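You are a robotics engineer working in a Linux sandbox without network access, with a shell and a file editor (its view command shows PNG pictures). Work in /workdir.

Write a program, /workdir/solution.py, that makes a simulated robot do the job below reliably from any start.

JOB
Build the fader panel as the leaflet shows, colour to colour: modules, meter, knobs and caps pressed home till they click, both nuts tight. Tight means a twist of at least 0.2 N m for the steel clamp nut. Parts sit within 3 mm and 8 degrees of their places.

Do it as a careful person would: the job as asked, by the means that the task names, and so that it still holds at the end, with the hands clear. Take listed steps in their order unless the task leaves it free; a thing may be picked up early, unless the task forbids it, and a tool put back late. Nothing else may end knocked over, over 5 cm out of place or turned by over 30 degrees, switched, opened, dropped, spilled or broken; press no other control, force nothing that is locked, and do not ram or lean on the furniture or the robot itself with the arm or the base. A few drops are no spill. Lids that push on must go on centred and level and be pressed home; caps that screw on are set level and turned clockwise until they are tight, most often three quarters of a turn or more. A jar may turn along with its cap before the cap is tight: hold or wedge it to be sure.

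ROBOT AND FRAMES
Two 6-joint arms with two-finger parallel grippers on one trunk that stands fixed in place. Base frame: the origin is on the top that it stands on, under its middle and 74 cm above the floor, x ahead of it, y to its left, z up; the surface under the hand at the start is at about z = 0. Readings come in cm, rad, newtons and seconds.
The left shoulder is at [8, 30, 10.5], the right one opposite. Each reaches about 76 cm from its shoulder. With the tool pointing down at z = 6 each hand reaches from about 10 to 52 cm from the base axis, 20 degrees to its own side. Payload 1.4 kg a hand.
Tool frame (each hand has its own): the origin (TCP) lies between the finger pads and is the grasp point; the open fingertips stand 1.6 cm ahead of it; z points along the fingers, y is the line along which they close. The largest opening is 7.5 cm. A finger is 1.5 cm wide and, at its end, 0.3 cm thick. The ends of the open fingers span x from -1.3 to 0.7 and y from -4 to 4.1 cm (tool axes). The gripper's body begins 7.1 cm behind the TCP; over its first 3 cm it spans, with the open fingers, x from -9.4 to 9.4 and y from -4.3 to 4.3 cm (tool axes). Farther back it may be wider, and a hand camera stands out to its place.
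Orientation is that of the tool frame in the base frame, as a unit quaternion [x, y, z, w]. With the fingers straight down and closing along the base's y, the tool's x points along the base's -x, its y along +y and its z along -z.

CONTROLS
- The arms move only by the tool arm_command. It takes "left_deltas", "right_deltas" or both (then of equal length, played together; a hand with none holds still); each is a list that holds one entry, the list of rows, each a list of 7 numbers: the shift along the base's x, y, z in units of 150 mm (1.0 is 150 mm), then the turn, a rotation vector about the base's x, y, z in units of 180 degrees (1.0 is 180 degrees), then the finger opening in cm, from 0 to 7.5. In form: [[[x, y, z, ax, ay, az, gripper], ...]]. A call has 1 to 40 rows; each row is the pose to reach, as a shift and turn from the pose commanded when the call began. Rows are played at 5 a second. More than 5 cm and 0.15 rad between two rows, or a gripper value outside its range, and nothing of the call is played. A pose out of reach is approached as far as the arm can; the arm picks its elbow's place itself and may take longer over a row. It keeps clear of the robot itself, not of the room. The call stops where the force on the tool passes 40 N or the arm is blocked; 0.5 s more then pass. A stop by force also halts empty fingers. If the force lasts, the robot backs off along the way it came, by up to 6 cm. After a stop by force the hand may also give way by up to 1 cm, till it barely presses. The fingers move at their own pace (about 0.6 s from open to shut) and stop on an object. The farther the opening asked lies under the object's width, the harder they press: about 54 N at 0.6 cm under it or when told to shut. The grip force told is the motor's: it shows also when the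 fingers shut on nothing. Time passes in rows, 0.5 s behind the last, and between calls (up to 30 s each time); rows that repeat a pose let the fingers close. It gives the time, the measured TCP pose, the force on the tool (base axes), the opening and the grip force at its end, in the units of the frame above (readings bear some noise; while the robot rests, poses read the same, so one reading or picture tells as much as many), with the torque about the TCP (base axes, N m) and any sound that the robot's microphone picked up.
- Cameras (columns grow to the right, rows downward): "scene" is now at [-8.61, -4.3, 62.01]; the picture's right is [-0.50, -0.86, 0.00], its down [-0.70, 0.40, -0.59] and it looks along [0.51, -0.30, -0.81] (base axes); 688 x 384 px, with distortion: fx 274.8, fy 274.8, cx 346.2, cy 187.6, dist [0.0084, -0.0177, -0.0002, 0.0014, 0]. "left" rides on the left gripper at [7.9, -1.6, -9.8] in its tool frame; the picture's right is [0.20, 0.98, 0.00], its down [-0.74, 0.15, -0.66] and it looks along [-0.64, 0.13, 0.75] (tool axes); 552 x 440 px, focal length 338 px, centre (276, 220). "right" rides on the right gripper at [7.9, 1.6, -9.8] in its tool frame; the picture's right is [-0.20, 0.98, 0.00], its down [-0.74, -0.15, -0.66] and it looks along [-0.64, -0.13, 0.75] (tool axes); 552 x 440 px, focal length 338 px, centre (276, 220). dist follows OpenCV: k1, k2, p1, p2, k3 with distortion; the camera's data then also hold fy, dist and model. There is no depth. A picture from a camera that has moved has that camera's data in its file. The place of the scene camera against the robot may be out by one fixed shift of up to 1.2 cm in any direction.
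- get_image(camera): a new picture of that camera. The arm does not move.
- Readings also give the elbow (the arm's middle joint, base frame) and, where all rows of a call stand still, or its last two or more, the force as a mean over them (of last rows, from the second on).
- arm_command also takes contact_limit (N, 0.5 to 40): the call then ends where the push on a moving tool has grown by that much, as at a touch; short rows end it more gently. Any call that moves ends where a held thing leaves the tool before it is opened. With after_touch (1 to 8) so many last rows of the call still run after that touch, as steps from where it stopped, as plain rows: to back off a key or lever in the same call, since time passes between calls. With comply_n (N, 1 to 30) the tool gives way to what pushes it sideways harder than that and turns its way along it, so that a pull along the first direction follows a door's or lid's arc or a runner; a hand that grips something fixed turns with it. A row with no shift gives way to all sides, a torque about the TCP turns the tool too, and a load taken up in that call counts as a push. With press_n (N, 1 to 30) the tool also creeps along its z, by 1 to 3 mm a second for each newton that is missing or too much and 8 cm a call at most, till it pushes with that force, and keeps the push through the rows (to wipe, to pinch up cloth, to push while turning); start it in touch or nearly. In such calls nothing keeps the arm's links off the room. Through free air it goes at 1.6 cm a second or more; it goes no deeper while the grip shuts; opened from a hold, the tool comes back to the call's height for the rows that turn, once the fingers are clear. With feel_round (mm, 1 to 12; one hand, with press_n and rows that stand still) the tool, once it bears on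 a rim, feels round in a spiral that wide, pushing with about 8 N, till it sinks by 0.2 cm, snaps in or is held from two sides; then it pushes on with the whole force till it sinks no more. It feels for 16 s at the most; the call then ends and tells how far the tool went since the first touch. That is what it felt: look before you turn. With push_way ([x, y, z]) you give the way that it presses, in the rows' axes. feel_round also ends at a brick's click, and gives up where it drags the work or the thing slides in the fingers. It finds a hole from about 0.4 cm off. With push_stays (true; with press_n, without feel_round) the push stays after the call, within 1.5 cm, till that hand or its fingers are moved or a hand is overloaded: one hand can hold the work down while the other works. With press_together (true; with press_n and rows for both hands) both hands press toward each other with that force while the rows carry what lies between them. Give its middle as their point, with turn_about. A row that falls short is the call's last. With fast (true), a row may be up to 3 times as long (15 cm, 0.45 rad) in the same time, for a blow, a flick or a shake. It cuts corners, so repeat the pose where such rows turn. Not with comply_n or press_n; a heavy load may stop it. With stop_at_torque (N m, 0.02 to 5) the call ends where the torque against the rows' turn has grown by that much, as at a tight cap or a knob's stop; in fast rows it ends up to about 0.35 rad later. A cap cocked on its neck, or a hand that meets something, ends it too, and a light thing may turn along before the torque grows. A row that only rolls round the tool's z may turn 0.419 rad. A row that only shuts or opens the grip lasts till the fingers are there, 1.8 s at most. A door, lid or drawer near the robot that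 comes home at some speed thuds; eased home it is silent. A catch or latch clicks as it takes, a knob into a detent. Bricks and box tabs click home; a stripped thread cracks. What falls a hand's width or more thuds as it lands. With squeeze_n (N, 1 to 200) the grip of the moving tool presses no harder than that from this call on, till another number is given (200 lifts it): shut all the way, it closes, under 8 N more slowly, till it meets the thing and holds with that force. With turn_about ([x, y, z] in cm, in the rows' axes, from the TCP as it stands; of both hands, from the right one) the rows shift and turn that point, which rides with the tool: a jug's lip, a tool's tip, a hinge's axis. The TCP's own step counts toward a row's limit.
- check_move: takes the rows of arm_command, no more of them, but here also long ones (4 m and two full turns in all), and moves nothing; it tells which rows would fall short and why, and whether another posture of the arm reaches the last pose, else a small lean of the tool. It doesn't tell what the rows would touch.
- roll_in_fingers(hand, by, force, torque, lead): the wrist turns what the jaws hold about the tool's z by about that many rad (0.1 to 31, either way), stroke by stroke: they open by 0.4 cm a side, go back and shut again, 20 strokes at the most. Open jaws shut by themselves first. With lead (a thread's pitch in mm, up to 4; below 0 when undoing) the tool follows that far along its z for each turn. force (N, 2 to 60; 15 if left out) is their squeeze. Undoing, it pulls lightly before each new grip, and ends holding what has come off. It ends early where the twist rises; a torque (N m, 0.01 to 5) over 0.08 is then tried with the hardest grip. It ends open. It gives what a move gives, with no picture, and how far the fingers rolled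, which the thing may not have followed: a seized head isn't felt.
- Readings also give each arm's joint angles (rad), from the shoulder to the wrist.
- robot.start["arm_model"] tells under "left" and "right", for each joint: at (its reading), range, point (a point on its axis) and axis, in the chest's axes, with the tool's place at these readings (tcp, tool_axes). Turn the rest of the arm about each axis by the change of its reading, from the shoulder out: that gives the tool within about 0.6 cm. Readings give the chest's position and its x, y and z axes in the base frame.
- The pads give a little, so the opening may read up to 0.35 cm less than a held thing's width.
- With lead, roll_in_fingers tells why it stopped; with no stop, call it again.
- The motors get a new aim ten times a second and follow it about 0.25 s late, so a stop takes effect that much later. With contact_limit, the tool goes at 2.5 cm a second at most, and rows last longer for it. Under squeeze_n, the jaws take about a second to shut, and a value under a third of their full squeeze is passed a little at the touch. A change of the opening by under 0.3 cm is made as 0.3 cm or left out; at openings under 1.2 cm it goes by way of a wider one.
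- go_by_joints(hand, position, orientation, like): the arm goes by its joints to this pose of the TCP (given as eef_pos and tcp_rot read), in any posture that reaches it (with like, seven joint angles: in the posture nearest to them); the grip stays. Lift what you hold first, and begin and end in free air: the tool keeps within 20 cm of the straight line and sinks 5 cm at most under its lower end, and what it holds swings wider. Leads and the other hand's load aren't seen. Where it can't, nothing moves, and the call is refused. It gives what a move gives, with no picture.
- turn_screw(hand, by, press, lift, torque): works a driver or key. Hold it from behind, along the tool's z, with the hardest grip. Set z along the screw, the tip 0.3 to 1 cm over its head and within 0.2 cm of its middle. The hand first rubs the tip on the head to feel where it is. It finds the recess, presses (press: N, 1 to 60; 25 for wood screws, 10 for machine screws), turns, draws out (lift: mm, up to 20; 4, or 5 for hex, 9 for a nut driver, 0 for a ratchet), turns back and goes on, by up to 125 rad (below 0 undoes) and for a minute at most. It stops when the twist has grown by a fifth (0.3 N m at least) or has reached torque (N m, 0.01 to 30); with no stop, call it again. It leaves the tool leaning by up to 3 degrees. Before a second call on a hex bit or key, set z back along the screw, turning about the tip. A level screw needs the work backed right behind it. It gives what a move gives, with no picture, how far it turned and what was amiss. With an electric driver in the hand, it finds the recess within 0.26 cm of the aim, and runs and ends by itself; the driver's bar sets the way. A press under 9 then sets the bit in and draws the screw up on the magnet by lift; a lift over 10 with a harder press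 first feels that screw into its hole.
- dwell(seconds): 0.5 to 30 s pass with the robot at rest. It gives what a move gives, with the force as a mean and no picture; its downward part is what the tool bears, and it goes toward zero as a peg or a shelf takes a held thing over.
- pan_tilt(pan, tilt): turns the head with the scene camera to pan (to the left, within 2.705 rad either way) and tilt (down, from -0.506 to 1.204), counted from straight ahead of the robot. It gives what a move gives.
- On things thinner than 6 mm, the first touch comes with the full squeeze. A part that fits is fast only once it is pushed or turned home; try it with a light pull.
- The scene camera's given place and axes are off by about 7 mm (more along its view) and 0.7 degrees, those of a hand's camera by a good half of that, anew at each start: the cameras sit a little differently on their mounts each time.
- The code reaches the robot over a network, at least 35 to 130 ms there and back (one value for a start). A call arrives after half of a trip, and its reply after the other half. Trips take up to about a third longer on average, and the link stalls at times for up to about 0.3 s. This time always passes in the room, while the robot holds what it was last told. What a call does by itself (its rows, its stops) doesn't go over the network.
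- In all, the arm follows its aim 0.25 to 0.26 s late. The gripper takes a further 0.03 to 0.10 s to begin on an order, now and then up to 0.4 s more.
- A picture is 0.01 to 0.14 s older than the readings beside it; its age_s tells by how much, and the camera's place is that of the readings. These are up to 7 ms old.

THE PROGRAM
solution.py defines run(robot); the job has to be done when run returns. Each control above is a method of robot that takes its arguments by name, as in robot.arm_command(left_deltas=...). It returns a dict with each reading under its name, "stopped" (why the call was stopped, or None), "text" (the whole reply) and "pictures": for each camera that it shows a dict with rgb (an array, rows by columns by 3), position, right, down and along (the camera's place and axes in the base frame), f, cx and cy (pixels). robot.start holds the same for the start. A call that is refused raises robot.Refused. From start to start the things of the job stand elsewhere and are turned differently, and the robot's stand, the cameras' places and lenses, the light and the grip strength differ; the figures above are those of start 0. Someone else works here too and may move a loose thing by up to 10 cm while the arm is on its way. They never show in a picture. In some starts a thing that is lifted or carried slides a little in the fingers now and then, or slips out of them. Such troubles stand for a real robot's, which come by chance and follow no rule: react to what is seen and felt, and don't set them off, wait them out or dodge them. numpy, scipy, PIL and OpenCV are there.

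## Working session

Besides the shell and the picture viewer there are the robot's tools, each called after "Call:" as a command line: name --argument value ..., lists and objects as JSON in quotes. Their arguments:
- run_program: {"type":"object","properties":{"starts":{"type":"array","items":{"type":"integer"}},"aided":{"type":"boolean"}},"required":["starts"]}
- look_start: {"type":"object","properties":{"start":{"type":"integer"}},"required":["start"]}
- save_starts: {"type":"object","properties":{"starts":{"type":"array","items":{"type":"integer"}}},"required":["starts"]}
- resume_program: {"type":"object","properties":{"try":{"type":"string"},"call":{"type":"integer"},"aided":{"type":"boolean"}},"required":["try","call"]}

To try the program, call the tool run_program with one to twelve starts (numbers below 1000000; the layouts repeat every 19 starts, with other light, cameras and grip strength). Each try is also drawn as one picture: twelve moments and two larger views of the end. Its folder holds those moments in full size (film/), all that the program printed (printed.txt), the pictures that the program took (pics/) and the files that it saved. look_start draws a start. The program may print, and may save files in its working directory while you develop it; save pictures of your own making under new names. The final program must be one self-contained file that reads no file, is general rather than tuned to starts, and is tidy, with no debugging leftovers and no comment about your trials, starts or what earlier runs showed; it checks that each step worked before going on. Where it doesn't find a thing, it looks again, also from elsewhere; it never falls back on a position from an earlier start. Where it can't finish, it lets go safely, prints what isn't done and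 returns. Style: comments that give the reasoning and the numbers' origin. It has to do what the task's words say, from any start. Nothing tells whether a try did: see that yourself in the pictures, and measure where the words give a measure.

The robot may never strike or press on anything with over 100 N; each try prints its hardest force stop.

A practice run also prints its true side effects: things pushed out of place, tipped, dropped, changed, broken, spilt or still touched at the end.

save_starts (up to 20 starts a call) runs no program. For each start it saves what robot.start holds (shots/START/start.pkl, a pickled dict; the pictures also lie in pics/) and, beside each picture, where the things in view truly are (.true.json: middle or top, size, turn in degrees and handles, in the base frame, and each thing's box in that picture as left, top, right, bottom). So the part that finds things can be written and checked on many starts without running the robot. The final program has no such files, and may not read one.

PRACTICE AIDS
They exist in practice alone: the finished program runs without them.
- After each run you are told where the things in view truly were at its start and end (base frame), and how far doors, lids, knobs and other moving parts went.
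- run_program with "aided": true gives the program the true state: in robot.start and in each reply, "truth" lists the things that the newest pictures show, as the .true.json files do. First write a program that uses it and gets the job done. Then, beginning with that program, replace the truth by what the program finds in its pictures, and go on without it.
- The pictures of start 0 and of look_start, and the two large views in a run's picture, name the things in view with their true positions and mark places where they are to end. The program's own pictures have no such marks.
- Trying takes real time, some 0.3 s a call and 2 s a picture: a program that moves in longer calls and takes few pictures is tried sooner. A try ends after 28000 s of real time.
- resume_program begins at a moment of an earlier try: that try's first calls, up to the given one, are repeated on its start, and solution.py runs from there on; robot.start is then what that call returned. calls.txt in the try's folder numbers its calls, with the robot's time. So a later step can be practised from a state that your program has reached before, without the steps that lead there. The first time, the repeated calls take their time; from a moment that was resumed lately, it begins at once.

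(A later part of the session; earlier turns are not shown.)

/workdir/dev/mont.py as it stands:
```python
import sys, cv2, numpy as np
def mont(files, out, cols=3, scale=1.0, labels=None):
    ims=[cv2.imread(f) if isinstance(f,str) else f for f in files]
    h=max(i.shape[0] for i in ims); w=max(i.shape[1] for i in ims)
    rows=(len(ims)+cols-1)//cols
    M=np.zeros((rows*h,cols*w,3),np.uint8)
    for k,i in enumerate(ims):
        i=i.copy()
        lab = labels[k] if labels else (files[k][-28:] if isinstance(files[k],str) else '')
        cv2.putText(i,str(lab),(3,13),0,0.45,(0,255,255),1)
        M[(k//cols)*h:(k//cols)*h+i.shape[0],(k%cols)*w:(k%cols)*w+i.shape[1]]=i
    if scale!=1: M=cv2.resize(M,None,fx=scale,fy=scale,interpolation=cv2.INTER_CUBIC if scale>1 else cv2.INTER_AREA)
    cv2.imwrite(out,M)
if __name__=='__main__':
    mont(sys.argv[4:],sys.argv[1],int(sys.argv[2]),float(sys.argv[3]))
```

```bash
cd /workdir; cat src/c_models.py
```

```text
from b_vision import *

# ---------------------------------------------------------------------------
# The things of the job. Sizes are triangulated from hand camera pictures.
# Each frame has its origin in the middle of the thing's underside, z up.
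# ---------------------------------------------------------------------------

COLOURS = ("red", "yellow", "blue", "green")  # the bays, from left (+y) to right
MAT = 1.0  # top of the parts board over the table
DECK = 4.37  # top of the console over the table
BAY_FLOOR = 1.95
MODULE_SEAT = 2.055  # a module hangs by its face plate, just clear of the floor
BAY_Y = {colour: (1.5 - i) * 4.2 for i, colour in enumerate(COLOURS)}
PLATE = 2.68  # top of a module's face plate
POST_X = {"knob": 5.3, "fader cap": -2.59, "keycap": -6.72}
STUD_X, STUD_Y, STUD_TOP = 8.3, 9.7, 7.12
METER_X, METER_Y = -2.0, -13.3


def console_shape():
    """Origin on the table under the middle of the four bays; the studs are towards +x."""
    s = Shape(0.5)
    s.box(-10.19, 10.19, -17.19, 11.19, MAT, DECK)
    s.solids = [box_solid((x0, -17.19, MAT), (x1, 11.19, DECK)) for x0, x1 in ((-10.19, -7.57), (7.57, 10.19))]
    walls = [11.19]
    for colour, y in BAY_Y.items():
        s.pocket(-7.57, 7.57, y - 1.87, y + 1.87, DECK)
        s.patch(-1.02, 5.02, y - 0.42, y + 0.42, BAY_FLOOR, "yellow", weight=0.5)
        s.patch(-9.97, -8.85, y - 1.71, y + 1.71, DECK, colour)
        walls += [y + 1.87, y - 1.87]
    walls.append(-17.19)
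    s.solids += [box_solid((-10.19, a, MAT), (10.19, b, DECK)) for a, b in zip(walls[1::2], walls[::2])]
    s.pocket(METER_X - 3.37, METER_X + 3.37, METER_Y - 2.37, METER_Y + 2.37, DECK)
    for side in (1, -1):
        s.shaft(STUD_X, side * STUD_Y, DECK, STUD_TOP - 0.2, 0.295, weight=0.5)
    return s


def module_shape(colour):
    s = Shape(0.4)
    s.box(-8.58, 8.58, -2.035, 2.035, PLATE - 0.31, PLATE, colour="light", edges="tb")
    s.box(-7.45, 7.45, -1.78, 1.78, 0, PLATE - 0.31, edges="sb", weight=0.5)
    s.box(0.65, 2.56, -1.27, 1.27, PLATE, 4.11, colour=colour)
    x = POST_X["fader cap"]
    s.patch(x - 2.57, x + 2.57, -0.16, 0.16, PLATE, "dark")
    s.step = 0.25
    s.box(x - 0.7, x + 0.7, -0.405, 0.405, PLATE, 2.73, colour="dark", edges="tb")
    s.box(x - 0.375, x + 0.375, -0.145, 0.145, 2.73, 3.57, edges="t", weight=0.3)
    x = POST_X["keycap"]
    s.box(x - 0.712, x + 0.712, -0.712, 0.712, PLATE, 2.73, colour="dark", edges="tb")
    s.box(x - 0.241, x + 0.241, -0.241, 0.241, 2.73, 3.425, colour=colour, edges="ts")
    x = POST_X["knob"]
    s.ring(x, 0, 2.87, 0.56, weight=0.5)
    s.shaft(x, 0, 2.87, 3.7, 0.295, weight=0.3)
    return s


def meter_shape(colour=None):
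    s = Shape(0.4)
    s.box(-3.6, 3.6, -2.58, 2.58, 1.91, 3.49, round_by=0.19)
    s.box(-3.26, 3.26, -2.26, 2.26, 0, 1.91, edges="sb")
    s.patch(-0.9, 2.89, -2.207, 2.207, 3.49, "light")
    s.step = 0.2
    s.disc(-2.1, 0, 3.49, 0.36, "light")
    return s


def bar_shape(colour=None):
    s = Shape(0.5)
    s.box(-1.0, 1.0, -10.79, 10.79, 0, 0.88)
    s.step = 0.2
    for side in (1, -1):
        s.disc(0, side * STUD_Y, 0.88, 0.34, "dark")
    return s


def gripper_solids(opening):
    """What the hand camera sees of fingers and gripper, in the tool's frame."""
    tip = [(0.78, -0.08, 1.45), (0.78, 0.3, 1.45), (-0.55, -0.08, 1.4), (-0.55, 0.3, 1.4)]
    knee = [(0.78, 0.76, -1.38), (0.78, 0.05, -1.38), (-2.9, 0.05, -1.38), (-1, 0.76, -1.38)]
    base = [(0.78, 2.45, -5), (0.78, 2.45, -7), (0.78, 0.25, -7), (-7, 0.25, -6), (-7, 0.25, -7), (-3, 2.45, -7)]
    solids = [box_solid((-5, -7, -9), (0.85, 7, -6.4))]
    for side in (1, -1):
        solids += [Solid((np.array(part) + (0, opening / 2, 0)) * (1, side, 1)) for part in (tip + knee, knee + base)]
    return solids


def finger_shape(hand, opening):
    """The edges of the fingers that the hand camera sees clearly; it sits off to one side."""
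    s = Shape(0.25)
    near = 1 if hand == "right" else -1
    for side in (1, -1):
        out = side * EY

        def edge(a, b, face1, face2):
            a, b = ((np.array(p) + (0, opening / 2, 0)) * (1, side, 1) for p in (a, b))
            s.line(a, b, unit(face1), unit(face2))

        edge((0.73, 0.277, 1.4), (0.73, 0.735, -1.38), EX, out + 0.2 * EZ - 0.4 * EX)
        edge((0.73, 0.735, -1.38), (0.73, 2.3, -5.09), EX, out + 0.5 * EZ - 0.4 * EX)
        if side != near or opening > 4:
            edge((-0.54, -0.056, 1.4), (-5.2, 0.23, -4), -out, EZ - EX)
            edge((0.73, -0.056, 1.4), (-0.54, -0.056, 1.4), -out, EZ)
        elif opening < 2.2:
            edge((0.73, -0.056, 1.4), (0.73, 0.28, -5.2), EX, -out)
    return s


def knob_shape(colour):
    s = Shape(0.2)
    s.shaft(0, 0, 0.88, 1.55, 0.793, colour)
    s.shaft(0, 0, 0.02, 0.88, 0.79)
    s.ring(0, 0, 1.55, 0.793, outline=colour)
    s.ring(0, 0, 0.02, 0.79, up=-EZ)
    s.disc(0, 0, 0, 0.31, None, up=-EZ, weight=0.2)
    point, along, out = s.round_points(0, 0, 0.88, 0.793)
    s.add(point, along, out, out, EZ, crease=colour, weight=3)
    return s


def fader_shape(colour):
    s = Shape(0.2)
    s.box(-1.191, 1.191, -0.684, 0.684, 0.01, 1.28, colour=colour)
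    s.patch(-0.1, 0.1, -0.656, 0.656, 1.32, "light")
    return s


def key_shape(colour):
    s = Shape(0.2)
    s.box(-0.931, 0.931, -0.931, 0.931, 0.02, 1.065, colour=colour)
    s.patch(-0.559, 0.559, -0.559, 0.559, 1.115, "light")
    return s


def nut_shape(colour=None):
    """A knurled head on a collar. Its faces mirror the room, but the chamfer is lighter than both."""
    s = Shape(0.22)
    s.shaft(0, 0, 0.36, 1.146, 1.27, weight=0.5)
    s.shaft(0, 0, 0, 0.36, 0.75, weight=0.3)
    s.solids.append(Solid(s.solids[0].corners * (0.95, 0.95, 1) + 0.154 * EZ))
    s.ring(0, 0, 1.3, 1.22, weight=2, crease="dark")
    point, along, out = s.round_points(0, 0, 1.146, 1.255)
    s.add(point, along, out, out, -EZ, crease="dark", weight=2)
    s.ring(0, 0, 0.36, 1.255, up=-EZ, weight=0.5)
    s.ring(0, 0, 0, 0.75, up=-EZ, weight=0.5)
    s.disc(0, 0, 1.3, 0.318, None)
    s.disc(0, 0, 0, 0.318, None, up=-EZ)
    return s


class Kind:
    """A sort of part.

    mark    its point that is easy to spot in a picture
    turns   in how many ways, round its z, it is the same; round ones get 24
    rests   its other ways of lying on a level, as turns from upright
    grips   (middle, closing direction, width) for the fingers
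    bite    how far past that middle the fingertips may go
    seat    its height over the table when it is home
    brim    the height at which it meets its recess or post
    foot    half the length and width of what has to fit there
    play    how far off that may be set down
    """

    def __init__(self, name, shape_of, mark, turns, rests, grips, bite, seat, brim, foot, play):
        self.name, self.mark, self.turns = name, np.array(mark, float), turns
        self.shapes = {colour: shape_of(colour) for colour in COLOURS + (None,)}
        self.corners = np.concatenate([s.corners for s in self.shapes[None].solids])
        self.middle = (self.corners.min(axis=0) + self.corners.max(axis=0)) / 2
        self.small = bool(np.ptp(self.corners, axis=0).max() < 3)
        self.limit = 0.55 if self.small else 0.4  # of the doubt with which it is still taken for found
        self.rests = [np.eye(3)] + [rotation(v) for v in rests]
        self.grips = [(np.array(p, float), axis, width) for p, axis, width in grips]
        self.bite, self.seat, self.brim, self.play = bite, seat, brim, play
        self.feet = np.array([(x, y, 0) for x in (foot[0], -foot[0]) for y in (foot[1], -foot[1])], float)
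        # Points all over it, for tests of clearance.
        points = np.r_[self.corners, self.shapes[None].point]
        self.points = points[np.unique(np.rint(points / 0.9), axis=0, return_index=True)[1]]
        self.spins = np.array([turn(2 * np.pi * k / turns * EZ) for k in range(turns)])

    def plain(self, T):
        """Of the like poses of a round part, the one with y level."""
        if self.turns < 24:
            return T
        z = T[:3, 2]
        y = unit(np.cross(EZ, z) if abs(z[2]) < 0.99 else np.cross(z, EX))
        R = np.c_[np.cross(y, z), y, z]
        return pose(apply(T, self.middle) - R @ self.middle, R)


def round_grips(z, width):
    return [((0, 0, z), rotation(k * np.pi / 12 * EZ) @ EY, width) for k in range(12)]


SIDE_X, SIDE_Y, OVER = np.pi / 2 * EX, np.pi / 2 * EY, np.pi * EY
PANEL = MODULE_SEAT + PLATE
MODULE = Kind("module", module_shape, (1.6, 0, 3.7), 1, [1.47 * EX, -1.47 * EX],
              [((1.6, 0, 3.45), EY, 2.55), ((1.6, 0, 3.45), EX, 1.92)],
              0.5, MODULE_SEAT, DECK, (7.45, 1.78), 0.1)
METER = Kind("meter", meter_shape, (1.0, 0, 3.49), 1, [], [((0, 0, 2.7), EY, 5.16)],
             0.5, 2.52, DECK, (3.26, 2.26), 0.1)
BAR = Kind("clamp bar", bar_shape, (0, STUD_Y, 0.88), 2, [],
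           [((0, y, 0.44), EX, 2.0) for y in (0, 1.5, -1.5)], 0.25, PANEL, STUD_TOP, (0, STUD_Y), 0.07)
NUT = Kind("nut", nut_shape, (0, 0, 1.3), 24, [SIDE_Y, OVER],
           round_grips(0.8, 2.52) + [((0, 0, 0.65), EZ, 1.3)], 0.9, PANEL + 0.88, STUD_TOP, (0, 0), 0.07)
KNOB = Kind("knob", knob_shape, (0, 0, 1.22), 24, [SIDE_Y, OVER],
            round_grips(0.83, 1.6) + [((0, 0, 0.83), EZ, 1.66)], 0.9, 4.98, 5.82, (0, 0), 0.06)
FADER = Kind("fader cap", fader_shape, (0, 0, 0.65), 2, [SIDE_X, SIDE_Y, OVER],
             [((0, 0, 0.65), axis, width) for axis, width in ((EY, 1.4), (EX, 2.4), (EZ, 1.3))],
             0.9, 4.92, 5.65, (0.6, 0.3), 0.08)
KEY = Kind("keycap", key_shape, (0, 0, 0.55), 4, [SIDE_Y, OVER],
           [((0, 0, 0.55), axis, width) for axis, width in ((EY, 1.9), (EX, 1.9), (EZ, 1.1))],
           0.9, 4.94, 5.5, (0.4, 0.4), 0.055)
CAPS = (KNOB, FADER, KEY)
CONSOLE = console_shape()

# (kind, colour, x, y in the console's frame), step by step as the leaflet shows them.
STEPS = [[(MODULE, colour, 0, y) for colour, y in BAY_Y.items()],
         [(METER, None, METER_X, METER_Y)],
         [(BAR, None, STUD_X, 0)],
         [(NUT, None, STUD_X, y) for y in (STUD_Y, -STUD_Y)],
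         *([(kind, colour, POST_X[kind.name], y) for colour, y in BAY_Y.items()] for kind in CAPS)]
```

```bash
cd /workdir; grep -n "survey\|calibrated" runs/029_start4/dev.txt | cut -c1-900; awk '$1>=280 && $1<=560' runs/029_start4/dev.txt | cut -c1-170 | grep -v "   look" | head -70
```

```text
10:18 26s calibrated left [ 0.83 -0.14 -0.68] [-0.49  1.03 -0.11  2.89 -1.8   2.31] [ 0.07 -0.07 -0.85]
25:44 71s calibrated right [-0.43 -0.17  0.44] [ 0.61  0.17 -0.9  -2.87 -0.26  1.97] [-2.52 -1.05 -0.53]
36:66 113s survey [('clamp bar', [45.4, -9.1, 2.2], 0.26), ('meter', [44.6, -26.1, 2.7], 0.09), ('blue module', [28.2, 16.0, 3.1], 0.12), ('red module', [29.4, -30.0, 3.1], 0.16), ('yellow module', [28.5, -40.2, 3.1], 0.26), ('green module', [28.4, 7.9, 3.1], 0.29), ('red fader cap', [11.6, 15.9, 0.6], 0.06), ('green fader cap', [41.3, -49.3, 1.6], 0.08), ('red knob', [12.8, -24.5, 0.8], 0.1), ('yellow knob', [46.3, 19.7, 1.8], 0.12), ('blue fader cap', [45.8, -42.5, 1.6], 0.12), ('blue keycap', [28.4, 38.3, 0.5], 0.12), ('green knob', [48.7, 25.6, 1.8], 0.19), ('yellow fader cap', [40.7, -35.7, 1.6], 0.2), ('red keycap', [50.1, 14.8, 0.9], 0.24), ('green keycap', [15.6, 6.7, 0.9], 0.32), ('yellow keycap', [46.9, -38.3, 1.5], 0.38), ('nut', [44.8, 11.5, 1.6], 0.14), ('nut', [49.1, -46.4, 1.6], 0.25)]
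281 306s   aim 3.8 1.16 [-0.28 -0.24] [-1.04  3.24 -0.04]
284 308s   aim 1.4 0.76 [-0.12 -0.06] [0.12 1.01 0.1 ]
286 308s   aim 0.5 0.76 [ 0.03 -0.03] [0.03 0.62 0.11]
288 310s  ## dip meter [-0.15 -0.03 -0.68] -0.54 [-0.29  2.19  0.11] [-1.6 -1.  -0.3] 0.0
291 312s  ## slid meter [-0.03  0.04  0.15] 0.17 [-0.02 -0.35  0.06] [ 1.2 -0.1  6.5]
292 313s   press 13 [-2.1  0.1 15.8]
293 313s    ! arm_command None ['heard: snap']
293 313s   press 20 [-1.8 -1.  22.4]
295 314s  ## home meter right [-0.05  0.    0.04] 0.04 [-0.01 -0.07  0.11] cam [-0.01 -0.01 -0.06] 0.0
299 317s  confirm meter 0.95 81 [-0.04  0.    0.05] [-0.2  -0.19  0.03]
299 317s ===== None clamp bar cpu 29
299 317s  plan clamp bar [ 46.68 -10.59   1.44] 1 0.17 True None
301 323s  inspect [19.27 -1.2   2.24]
303 328s  inspect [19.27 -1.2   2.24]
305 332s  sweep 0 [ 46.68 -10.59   1.44]
315 342s  sweep 1 [ 46.68 -10.59   1.44]
350 413s  sweep 2 [ 46.68 -10.59   1.44]
388 490s TROUBLE the clamp bar is nowhere to be seen
388 490s  inspect [19.27 -1.2   2.24]
390 494s  inspect [19.27 -1.2   2.24]
392 497s  sweep 0 [ 46.68 -10.59   1.44]
403 514s  sweep 1 [ 46.68 -10.59   1.44]
440 590s  sweep 2 [ 46.68 -10.59   1.44]
480 679s TROUBLE the clamp bar is nowhere to be seen
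480 679s  inspect [47.42 -9.22  1.44]
483 688s  plan clamp bar [45.36 -9.11  2.34] 0 0.13 True ('right', True, 1.8, 0, 3.6)
485 694s  plan clamp bar [45.35 -9.15  2.25] 0 0.23 True ('right', True, 1.4, 0, 3.6)
489 698s  at pick [0.19 0.04 0.22] [-2.8 -1.  -0.5]
490 699s  gripped 1.95 2.0
494 708s   aim 1.8 0.53 [-0.03  0.01] [-1.1   1.01 -0.58]
499 712s   aim 1.7 0.48 [-0.08 -0.06] [-0.33  0.19 -0.17]
501 712s   aim 0.3 0.53 [ 0.   -0.02] [-0.29  0.17  0.03]
503 714s  ## dip clamp bar [ 0.02  0.18 -0.67] -0.43 [-1.45  1.19 -0.18] [0.9 0.4 1.1] 0.0
506 716s  ## slid clamp bar [-0.01 -0.12  0.01] 0.09 [ 0.46 -0.41  0.44] [1.9 1.6 8.2]
510 719s  confirm clamp bar 0.85 42 [ 0.01 -0.01 -0.04] [ 0.15 -0.1   0.42]
510 719s ===== None nut cpu 78
510 719s  plan nut [44.79 11.57  1.65] 0 0.34 True ('left', True, 0.0, 0, 4.12)
513 728s  plan nut [44.81 11.5   1.67] 0 0.15 True ('left', True, 0.0, 0, 4.12)
517 732s  at pick [-0.01  0.04  0.02] [-3.3  1.2 -1.6]
518 733s  gripped 2.5 2.52
522 737s   aim 13.1 0.39 [-0.68 -0.61] [ 1.57  1.19 -0.18]
527 740s   aim 2.5 0.44 [-0.1   0.14] [ 3.37 -0.66 -1.04]
532 743s   aim 0.8 0.52 [0.01 0.03] [ 3.03 -0.42  0.6 ]
534 745s  ## dip nut [0.04 0.01 0.5 ] 0.5 [ 2.96 -1.46  0.3 ] [-2.7  3.5  2.8] 0.0
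536 746s  ## firm nut [ 0.36  0.77 -1.09] -1.09 [-1.48  1.56  1.1 ] [ 1.4 -0.8 10.2]
539 748s  ## slid nut [0.32 0.36 0.39] 0.39 [-1.71  0.19  0.11] [ 1.  -0.2  6.2]
541 749s   aim 1.4 0.61 [ 0.08 -0.05] [-3.32  2.42  0.65]
545 752s   aim 1.3 0.6 [ 0.01 -0.09] [-3.95  2.5  -1.55]
550 755s   aim 8.1 1.43 [-0.37 -0.43] [-18.71  11.17  -1.94]
550 755s TROUBLE the nut sits too badly in the fingers
552 758s  lay down at [38.22 18.4   1.74] 7 0.6
557 763s  plan nut [38.18 18.13  1.84] 0 0.15 True ('left', True, 0.1, 0, 4.12)
559 767s  plan nut [38.1  18.02  1.74] 0 0.16 True ('left', True, 0.0, 0, 4.12)
560 768s  at pick [ 0.09 -0.01 -0.01] [0.  1.2 0.7]
```

```bash
cd /workdir; awk '$1>=510 && $1<=550' runs/029_start4/dev.txt | cut -c1-200; python dev/v.py 029_start4 513,520,532,534,536,539,545,550 100 2 4 o
```

```text
510 719s    look right 0.68 593 1.2 [-0.04 -0.03  0.01] [-0.03  0.05 -0.03]
510 719s  confirm clamp bar 0.85 42 [ 0.01 -0.01 -0.04] [ 0.15 -0.1   0.42]
510 719s ===== None nut cpu 78
510 719s  plan nut [44.79 11.57  1.65] 0 0.34 True ('left', True, 0.0, 0, 4.12)
513 728s    look left free 0.0 0
513 728s  plan nut [44.81 11.5   1.67] 0 0.15 True ('left', True, 0.0, 0, 4.12)
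517 732s  at pick [-0.01  0.04  0.02] [-3.3  1.2 -1.6]
518 733s  gripped 2.5 2.52
520 734s    look left free 0.0 0 load 0.85 [0.2  0.01 0.94] [ 0.12 -0.25  0.01]
522 737s    look left 0.76 238 2.3 [ 0.11  0.   -0.02] [-0.04 -0.11  0.06] load 0.82 [ 0.42 -0.03  1.42] [ 0.15 -1.31 -0.05]
522 737s   aim 13.1 0.39 [-0.68 -0.61] [ 1.57  1.19 -0.18]
527 740s    look left 0.71 159 2.6 [0.01 0.1  0.06] [ 0.04 -0.01  0.04] load 0.86 [ 0.41 -0.03  1.44] [ 0.13 -0.77 -0.04]
527 740s   aim 2.5 0.44 [-0.1   0.14] [ 3.37 -0.66 -1.04]
532 743s    look left 0.68 152 1.4 [0.04 0.06 0.03] [ 0.01 -0.05  0.04] load 0.84 [ 0.43 -0.03  1.43] [ 0.1  -0.35 -0.07]
532 743s   aim 0.8 0.52 [0.01 0.03] [ 3.03 -0.42  0.6 ]
534 745s    look left 0.72 156 1.3 [0.08 0.07 0.33] [-0.23 -0.85 -0.18] load 0.84 [ 0.38 -0.03  1.49] [ 0.27 -0.66 -0.05]
534 745s  ## dip nut [0.04 0.01 0.5 ] 0.5 [ 2.96 -1.46  0.3 ] [-2.7  3.5  2.8] 0.0
536 746s    look left 0.7 112 1.5 [0.37 0.09 0.29] [-0.46 -0.34  0.51] load 0.41 [ 0.86 -0.02  1.42] [0. 0. 0.]
536 746s  ## firm nut [ 0.36  0.77 -1.09] -1.09 [-1.48  1.56  1.1 ] [ 1.4 -0.8 10.2]
539 748s    look left 0.65 118 1.8 [0.17 0.03 0.34] [-1.19 -0.88 -0.31] load 0.41 [ 0.95 -0.02  1.29] [-0.42  2.56  0.06]
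539 748s  ## slid nut [0.32 0.36 0.39] 0.39 [-1.71  0.19  0.11] [ 1.  -0.2  6.2]
541 749s    look left 0.57 127 3.3 [0.16 0.09 0.04] [-0.01 -0.17  0.15] load 0.42 [ 0.92 -0.03  1.32] [-0.12  2.56  0.02]
541 749s   aim 1.4 0.61 [ 0.08 -0.05] [-3.32  2.42  0.65]
545 752s    look left 0.58 131 2.0 [0.1  0.04 0.01] [-0.02 -0.11  0.1 ] load 0.44 [ 0.88 -0.03  1.4 ] [ 0.3   3.04 -0.01]
545 752s   aim 1.3 0.6 [ 0.01 -0.09] [-3.95  2.5  -1.55]
550 755s    look left 0.59 139 1.7 [0.05 0.07 0.04] [ 0.01 -0.05  0.05] load 0.5 [1.21 0.05 0.64] [0. 0. 0.]
550 755s   aim 8.1 1.43 [-0.37 -0.43] [-18.71  11.17  -1.94]
550 755s TROUBLE the nut sits too badly in the fingers
```

View /workdir/view/a.png

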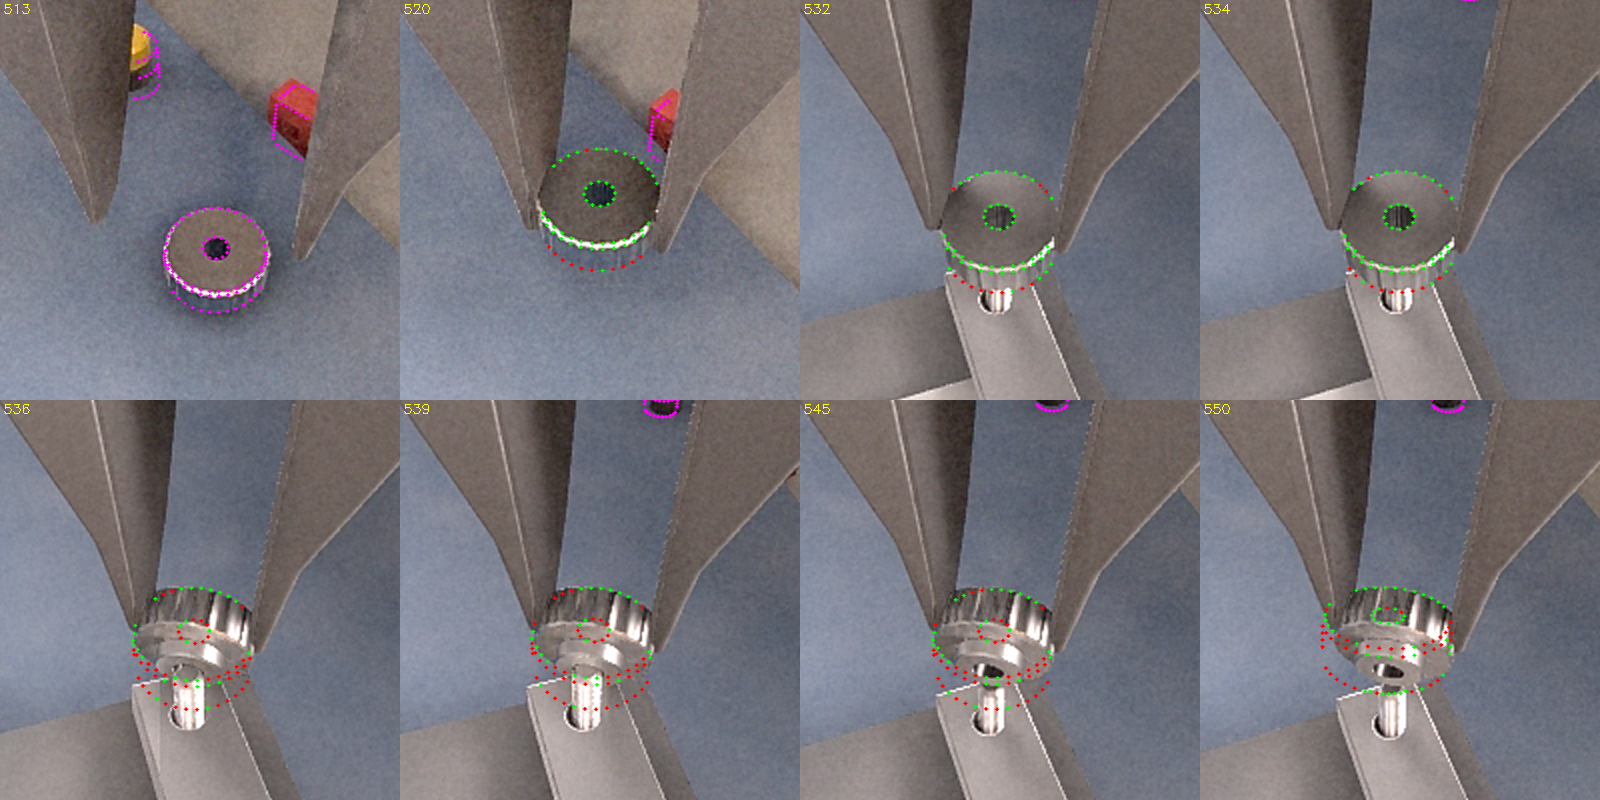

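```bash
cd /workdir; awk '$1>=275 && $1<=560' runs/029_start5/dev.txt | cut -c1-170 | grep -v "   look\|   aim" | head -90
```

```text
275 357s   turn 17 [-0.08, 0.0, 0.07] [ 3.7 -2.8  0.9] 2.49
278 360s   nut 0.84 0.65 0.59 [-0.06 -0.08  0.68]
281 368s   turn 17 [-0.1, -0.06, 0.09] [ 3.6 -1.4  0.4] 2.38
284 370s   nut 0.87 0.62 0.58 [ 0.02 -0.21  0.75]
287 378s   turn 17 [-0.1, -0.02, 0.04] [ 4.1 -2.9  0.2] 2.45
290 381s   nut 0.85 0.62 0.58 [ 0.01 -0.21  0.66]
293 388s   turn 17 [0.03, 0.08, 0.05] [ 3.8 -3.5  0.7] 2.53
296 391s   nut 0.9 0.59 0.55 [-0.07 -0.31  0.6 ]
299 398s   turn 17 [-0.1, -0.05, 0.04] [ 3.6 -3.7  0.5] 2.52
302 401s   nut 0.9 0.58 0.55 [ 0.02 -0.31  0.67]
305 408s   turn 17 [-0.08, -0.02, 0.04] [ 3.8 -3.1 -0.3] 2.38
308 411s   nut 0.89 0.56 0.52 [ 0.06 -0.28  0.8 ]
311 416s   turn 17 [-0.11, -0.05, 0.04] [ 3.3 -0.8  0.4] 2.43
314 419s   nut 0.84 0.54 0.51 [ 0.05 -0.3   0.94]
317 424s   turn 17 [-0.12, -0.1, 0.06] [ 4.2 -2.3  0.1] 2.49
320 427s   nut 0.83 0.52 0.49 [-0.19 -0.08  0.83]
323 432s   turn 17 [-0.05, 0.04, 0.04] [ 4.3 -3.4  0.7] 2.54
326 435s   nut 0.86 0.49 0.47 [-0.1  -0.3   0.82]
329 440s   turn 17 [-0.12, -0.08, 0.04] [ 4.6 -2.   0.9] 2.39
332 442s   nut 0.83 0.47 0.45 [-0.24 -0.33  0.55]
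336 448s   turn 17 [-0.07, -0.02, 0.05] [ 4.9 -1.6  0. ] 2.43
339 451s   nut 0.8 0.46 0.42 [-0.06 -0.24  0.97]
342 456s   turn 17 [-0.12, -0.07, 0.04] [ 3.8 -2.6  0.2] 2.5
345 459s   nut 0.84 0.42 0.4 [ 0.01 -0.12  0.89]
348 464s   turn 17 [-0.11, -0.07, 0.03] [ 4.5 -2.3 -0.6] 2.52
351 467s   nut 0.85 0.41 0.39 [-0.09 -0.27  0.83]
354 472s   turn 17 [-0.12, -0.04, 0.07] [ 4.9 -2.2  1. ] 2.39
357 475s   nut 0.78 0.41 0.35 [-0.   -0.19  1.06]
360 480s   turn 17 [-0.09, -0.05, 0.05] [ 5.  -2.1 -0.2] 2.45
363 483s   nut 0.83 0.37 0.34 [-0.09 -0.07  1.02]
366 489s   turn 17 [-0.14, -0.06, 0.05] [ 3.2 -2.  -1.3] 2.35
369 492s   nut 0.79 0.35 0.33 [ 0.04 -0.21  1.18]
372 497s   turn 17 [-0.11, 0.01, 0.04] [ 4.3 -2.1  0.2] 2.45
375 500s   nut 0.76 0.31 0.3 [ 0.08 -0.23  1.31]
378 505s   turn 17 [-0.12, -0.02, 0.11] [ 4.5 -1.7  0. ] 2.5
381 508s   nut 0.75 0.3 0.27 [ 0.06 -0.26  1.21]
384 513s   turn 17 [-0.02, -0.03, 0.12] [ 4.  -3.   1.4] 2.53
387 516s   nut 0.8 0.28 0.24 [ 0.05 -0.23  1.22]
390 522s   turn 17 [-0.08, -0.06, 0.18] [ 6.1 -1.4 -1.9] 2.46
393 525s ===== None nut cpu 30
393 525s  plan nut [ 49.18 -40.85   1.78] 0 0.39 True ('right', True, 0.2, 0, 4.12)
396 534s  plan nut [ 49.17 -40.65   1.85] 0 0.14 True ('right', True, 0.1, 0, 4.12)
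400 539s  at pick [ 0.05 -0.01 -0.07] [ 2.5 -0.6 -0.7]
401 540s  gripped 2.45 2.52
411 551s  ## dip nut [-0.05 -0.07 -0.52] -0.52 [-2.34  1.03 -0.39] [-2.1 -0.8  1. ] 0.0
414 553s  ## slid nut [-0.08 -0.07  0.47] 0.47 [ 0.71 -0.85  0.21] [-2.2 -0.4  6.1]
422 558s  ## dip nut [-0.07 -0.01 -0.53] -0.53 [-2.67  1.01  0.09] [-4.  -1.5 -0.7] 0.0
425 560s  ## slid nut [-0.09  0.01  0.47] 0.47 [ 0.73 -0.69  0.42] [ 1.1 -0.1  5. ]
429 562s  ## dip nut [-0.14 -0.11  0.01] 0.01 [-1.84  1.05 -0.48] [-3.2 -1.8  2.1] 0.0
443 572s  ## dip nut [-0.22 -0.07 -0.03] -0.03 [-2.08  0.92  0.39] [-3.5 -0.8  2.8] 0.01
452 577s  ## dip nut [-0.03 -0.   -0.43] -0.43 [-2.11  0.68  0.61] [-2.6  0.   2.1] -0.02
455 579s  ## slid nut [-0.02 -0.03  0.49] 0.49 [ 0.08 -1.44  0.31] [-1.8  1.7  6.2]
467 587s TROUBLE the nut doesn't go in
469 591s  lay down at [ 40.86 -39.08   1.69] 3 0.1
474 596s  plan nut [ 40.96 -39.14   1.71] 0 0.19 True ('right', True, 0.0, 0, 4.12)
476 599s  plan nut [ 40.95 -39.27   1.73] 0 0.15 True ('right', True, 0.0, 0, 4.12)
479 602s  at pick [-0.06  0.06 -0.02] [2.3 0.  0. ]
480 603s  gripped 2.46 2.52
494 614s  ## dip nut [-0.11 -0.09 -0.81] -0.81 [-3.13  1.74  0.09] [-1.5 -1.   0.9] 0.0
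497 616s  ## slid nut [-0.03 -0.03  0.38] 0.38 [ 0.21 -0.69  0.2 ] [-0.3 -0.4  5.7]
504 620s  ## dip nut [-0.13 -0.12 -0.84] -0.84 [-3.52  1.41 -0.99] [-0.4  0.2  2.2] 0.0
507 622s  ## slid nut [-0.05 -0.05  0.35] 0.35 [-0.   -1.01  0.25] [-2.3 -1.1  6.4]
516 628s  ## dip nut [-0.05 -0.   -0.56] -0.56 [-1.05  1.11  1.13] [-1.4 -1.1  1.2] 0.0
519 630s  ## slid nut [-0.03  0.    0.37] 0.37 [ 0.24 -0.72 -0.15] [-0.1 -0.1  6.5]
526 635s TROUBLE the nut doesn't go in
528 638s  lay down at [ 40.86 -39.08   1.68] 3 0.0
533 644s  plan nut [ 40.64 -38.93   1.79] 0 0.23 True ('right', True, 0.0, 0, 4.12)
535 646s  plan nut [ 40.65 -39.15   1.7 ] 0 0.14 True ('right', True, 0.0, 0, 4.12)
536 647s  at pick [ 0.07  0.   -0.05] [-0.4  0.6  1.9]
537 648s  gripped 2.48 2.52
547 657s  ## dip nut [-0.07 -0.12 -0.84] -0.84 [-3.25  0.77 -0.27] [-2.7 -0.8 -0.7] 0.0
550 658s  ## slid nut [ 0.03 -0.05  0.27] 0.27 [-0.09 -0.63 -0.01] [-0.1 -0.2  6. ]
554 662s  confirm nut 0.8 77 [-0.02  0.07  0.41] [-1.93 -0.86  0.06]
556 666s  confirm nut 0.78 84 [-0.03  0.08  0.39] [-2.97  0.31  0.01]
556 666s TROUBLE the nut hasn't stayed in its place
556 666s  inspect [ 37.41 -13.75   6.87]
558 669s  inspect [ 37.41 -13.75   6.87]
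560 671s  inspect [36.33 -8.71  5.64]
```

```bash
cd /workdir; awk '$1>=215 && $1<=275' runs/029_start5/dev.txt | cut -c1-170 | grep -v "   look\|   aim" | tail -22; python dev/v.py 029_start5 278,332,363,387,414,550,554,556 130 1.6 4
```

```text
218 288s  confirm meter 0.93 81 [-0.03  0.01  0.02] [-0.09  0.3  -0.22]
218 288s ===== None clamp bar cpu 25
218 288s  plan clamp bar [45.72 -4.18  2.24] 0 0.1 True ('right', True, 1.8, 12, 3.6)
220 292s  plan clamp bar [45.71 -4.09  2.25] 0 0.01 True ('right', True, 1.5, 12, 3.6)
224 296s  at pick [-0.04 -0.08 -0.14] [ 0.6 -0.4 -0.7]
225 297s  gripped 1.95 2.0
236 306s  ## dip clamp bar [-0.06 -0.08 -0.93] -0.76 [-0.98  0.72  0.04] [-0.5 -1.8  0.2] 0.0
239 308s  ## slid clamp bar [-0.08 -0.05 -0.03] -0.01 [0.1  0.01 0.17] [-1.4 -0.9  4. ]
243 312s  confirm clamp bar 0.92 42 [-0.06 -0.   -0.09] [ 0.51 -0.38  0.16]
243 312s ===== None nut cpu 26
243 312s  plan nut [ 49.21 -40.76   1.65] 0 0.06 True ('right', True, 0.9, 6, 4.12)
245 318s  plan nut [43.93 11.94  1.65] 0 0.28 True ('left', True, 0.1, 0, 4.12)
248 327s  plan nut [43.91 11.8   1.59] 0 0.31 True ('left', True, 0.1, 0, 4.12)
251 330s  at pick [-0.08  0.04 -0.04] [ 3.9 -0.8  0.3]
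252 331s  gripped 2.46 2.52
263 340s  ## dip nut [ 0.01 -0.12 -0.72] -0.72 [-0.83  0.26 -0.9 ] [-1.7  1.1 -1.2] 0.0
266 342s  ## slid nut [ 0.04 -0.11  0.19] 0.19 [-0.27 -0.69 -0.23] [ 1.4 -1.2  7.1]
270 345s  confirm nut 0.77 78 [-0.   -0.02  0.  ] [ 0.45 -0.11 -0.19]
270 345s  ring left 18 6
270 345s ===== screw cpu 27
273 350s   nut 0.85 0.62 0.61 [ 0.23 -0.09  0.56]
275 357s   turn 17 [-0.08, 0.0, 0.07] [ 3.7 -2.8  0.9] 2.49
```

View /workdir/view/a.png

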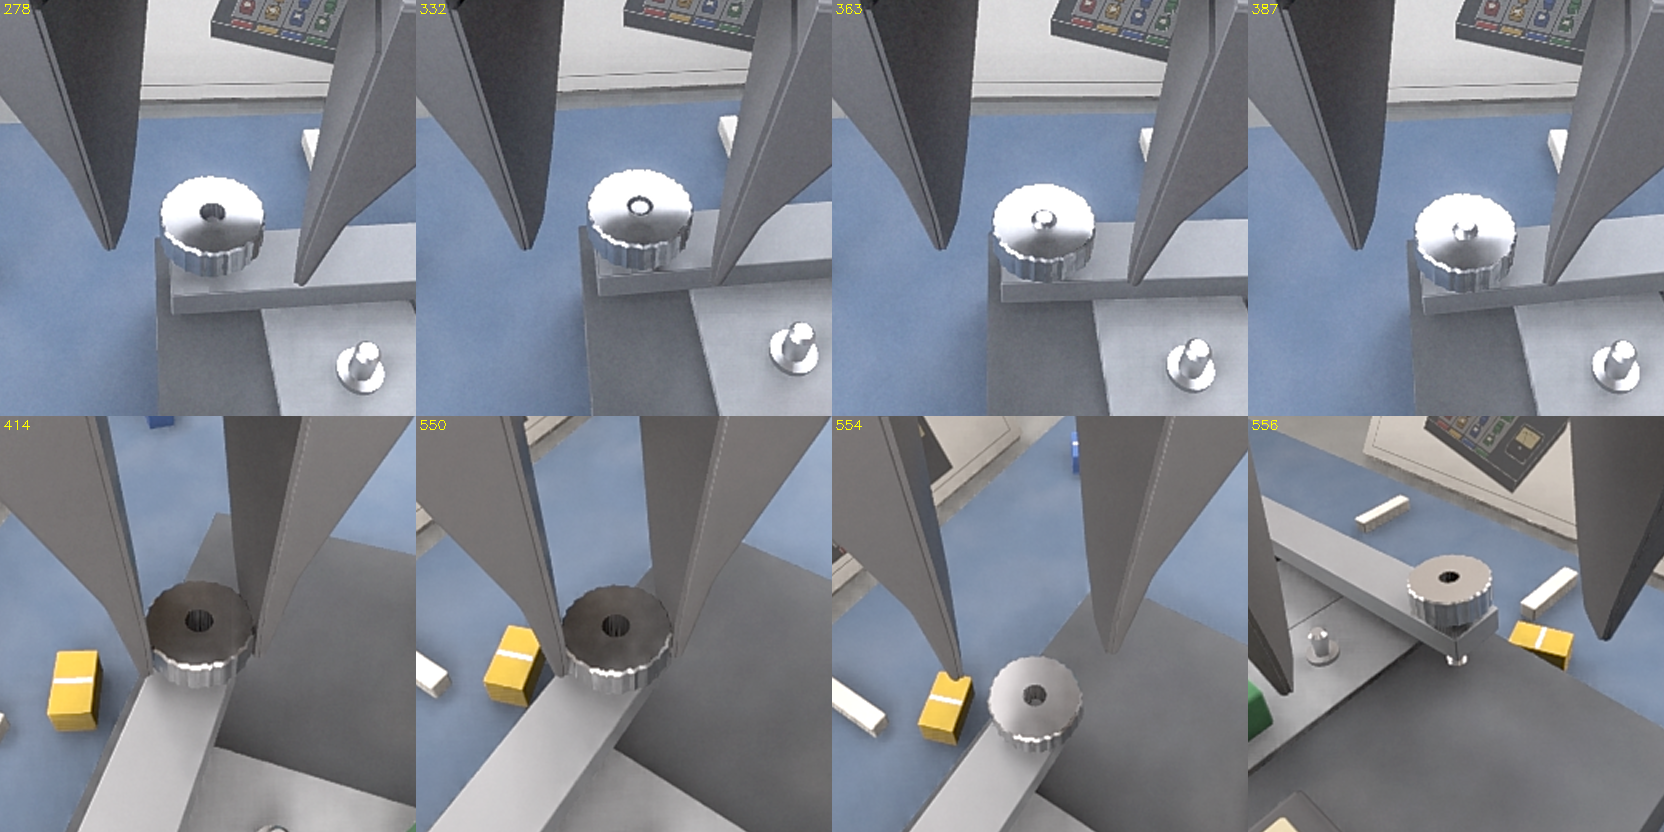

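```bash
cd /workdir; grep "##\|=====\|TROUBLE" runs/029_start8/dev.txt | cut -c1-150 | grep -v "home\|slid" | sed -n 8,100p
```

```text
184 234s  ## dip module [ 0.02  0.07 -0.83] -0.62 [2.5  1.02 0.18] [-1.5  1.7 -1.5] 0.0
195 243s ===== None meter cpu 20
227 288s  ## dip meter [ 0.01 -0.   -0.57] -0.46 [-0.47  1.51  0.3 ] [-1.6 -1.2 -0.9] 0.0
238 295s ===== None clamp bar cpu 22
317 428s  ## dip clamp bar [ 0.02 -0.17 -0.13] 0.11 [-1.38 -0.13 -0.92] [-4.2 -2.4  0.7] 0.0
326 434s  ## dip clamp bar [ 0.05 -0.02 -0.14] 0.04 [-1.04 -0.18  0.17] [-3.7 -3.9 -0.4] 0.0
333 438s  ## dip clamp bar [-0.06 -0.05 -0.14] -0.02 [-0.71 -0.41  0.13] [-1.7 -2.1  1.8] 0.0
351 449s  ## dip clamp bar [ 0.05  0.01 -0.13] -0.05 [-0.47 -1.16  0.17] [-4.  -4.2  0.7] 0.0
355 451s  ## dip clamp bar [ 0.02 -0.03 -0.16] -0.05 [-0.64 -0.64  0.11] [-3.6 -3.1  1.3] 0.0
364 457s  ## dip clamp bar [-0.09 -0.1  -0.17] -0.05 [-0.7   0.01  0.07] [-4.8 -4.   0.3] 0.0
370 460s  ## dip clamp bar [ 0.03  0.06 -0.18] -0.08 [-0.55 -0.37  0.12] [-4.9 -3.9  0.4] 0.0
379 465s  ## dip clamp bar [ 0.05 -0.16 -0.19] -0.07 [-0.72 -0.59  0.  ] [-3.3 -3.1  1.5] 0.0
385 468s  ## dip clamp bar [-0.07  0.13 -0.19] -0.1 [-0.55  0.2   0.09] [-5.  -3.4  0.2] 0.0
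398 476s  ## dip clamp bar [ 0.08  0.03 -0.2 ] -0.09 [-0.63 -0.03 -0.04] [-1.4 -1.4  2.6] 0.0
412 484s  ## dip clamp bar [-0.08 -0.17 -0.22] -0.08 [-0.85  0.46 -0.14] [-3.1 -2.5  0. ] 0.0
419 488s  ## dip clamp bar [-0.08  0.11 -0.18] -0.14 [-0.25  0.72 -0.02] [-0.9  0.1  1.6] 0.0
428 493s  ## dip clamp bar [ 0.09  0.   -0.25] -0.13 [-0.72  0.36  0.02] [-1.7 -0.8  2.3] 0.0
436 498s  ## dip clamp bar [-0.12 -0.03 -0.25] -0.15 [-0.6   0.61 -0.13] [-4.6 -4.3  0.5] 0.0
445 503s  ## dip clamp bar [ 0.06  0.13 -0.24] -0.16 [-0.51  0.45 -0.31] [-2.8 -3.3 -0.8] 0.0
469 519s  ## dip clamp bar [ 0.08 -0.13 -0.23] -0.17 [-0.35  0.36 -0.13] [-3.3 -2.6  1.6] 0.0
470 520s TROUBLE the clamp bar doesn't go in
486 537s TROUBLE the fingers didn't get the clamp bar as planned
513 562s  ## dip clamp bar [-0.03 -0.07 -0.1 ] -0.06 [ 0.24  0.58 -0.11] [-1.7 -1.7  2.7] 0.0
525 569s  ## dip clamp bar [-0.08 -0.04 -0.12] -0.08 [ 0.23  0.84 -0.09] [-3.  -3.1  0.3] 0.0
537 576s  ## dip clamp bar [-0.    0.05 -0.85] -0.71 [-0.83  1.54 -0.14] [-4.3 -3.2 -1.1] 0.0
544 582s ===== None nut cpu 45
563 603s  ## dip nut [-0.04  0.   -0.8 ] -0.8 [ 1.29  1.33 -0.19] [-4.8  2.4 -2.6] 0.0
570 608s ===== screw cpu 46
681 760s ===== None nut cpu 50
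698 783s  ## dip nut [-0.04 -0.02 -0.75] -0.75 [-1.14  1.98  1.15] [-2.4 -1.6 -1.1] 0.0
705 788s ===== screw cpu 51
835 974s ===== red knob cpu 54
858 1010s TROUBLE no sure way to take the red knob
874 1034s TROUBLE no sure way to take the red knob
890 1057s TROUBLE no sure way to take the red knob
906 1080s TROUBLE no sure way to take the red knob
922 1104s TROUBLE no sure way to take the red knob
922 1104s ===== yellow knob cpu 76
940 1128s  ## dip knob [-0.01  0.01 -0.5 ] -0.5 [1.62 0.53 1.67] [-2.1  1.3 -0.7] 0.0
947 1133s ===== blue knob cpu 77
1064 1169s TROUBLE no sure way to take the blue knob
1140 1190s  ## dip knob [-0.03 -0.03 -0.09] -0.09 [ 1.01  0.66 -2.15] [-2.  -2.5  0.2] 0.0
1142 1192s  ## firm knob [ 0.02 -0.01 -0.86] -0.86 [ 0.35  0.36 -1.12] [-0.3  1.1 10.3]
1148 1196s ===== green knob cpu 84
1173 1222s  ## dip knob [-0.01  0.06 -0.51] -0.51 [ 2.55 -0.23 -1.9 ] [-1.8  1.1  0.9] -0.01
1180 1227s ===== red knob cpu 86
1273 1319s  ## dip knob [-0.08 -0.03 -0.58] -0.58 [ 0.06  2.09 -2.76] [-0.9  1.6 -0.1] -0.1
1280 1324s ===== red fader cap cpu 95
1308 1353s  ## dip fader cap [-0.02 -0.   -0.25] -0.22 [2.7  0.84 0.01] [0.8 1.5 0.7] 0.0
1310 1354s  ## firm fader cap [-0.   -0.03 -0.78] -0.77 [1.26 0.01 0.09] [ 1.6 -2.2 13.8]
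1316 1359s ===== yellow fader cap cpu 98
1343 1386s  ## dip fader cap [-0.01 -0.03 -0.62] -0.61 [-1.18  0.51 -1.07] [-3.4 -1.8 -0.5] 0.0
1350 1391s ===== blue fader cap cpu 100
1368 1412s  ## dip fader cap [-0.01 -0.03 -0.61] -0.58 [-2.04  1.64  0.85] [-2.4 -2.3  2.6] -0.06
1375 1417s ===== green fader cap cpu 102
1391 1434s  ## dip fader cap [-0.02 -0.04 -0.61] -0.57 [-3.    2.08 -0.53] [-2.4 -1.3  1.1] -0.06
1398 1440s ===== red keycap cpu 103
1421 1466s  ## dip keycap [-0.01  0.06 -0.41] -0.38 [ 3.59 -0.24  1.1 ] [-2.1  2.1  1.4] 0.0
1428 1471s ===== yellow keycap cpu 105
1449 1497s  ## dip keycap [-0.02 -0.03 -0.4 ] -0.39 [-0.9   0.51 -0.41] [-2.  -2.5 -0.1] 0.0
1456 1502s ===== blue keycap cpu 106
1479 1526s  ## dip keycap [-0.04  0.06 -0.07] -0.06 [-0.59  0.63  0.65] [-1.6  3.3  1.2] 0.01
1481 1527s  ## firm keycap [ 0.01  0.01 -0.57] -0.57 [-0.12  0.39  0.58] [-0.5  0.4 11.3]
1487 1531s ===== green keycap cpu 108
1514 1565s  ## dip keycap [-0.06  0.01 -0.36] -0.33 [-1.25  2.38  1.41] [-1.5 -1.5  1.6] -0.05
```

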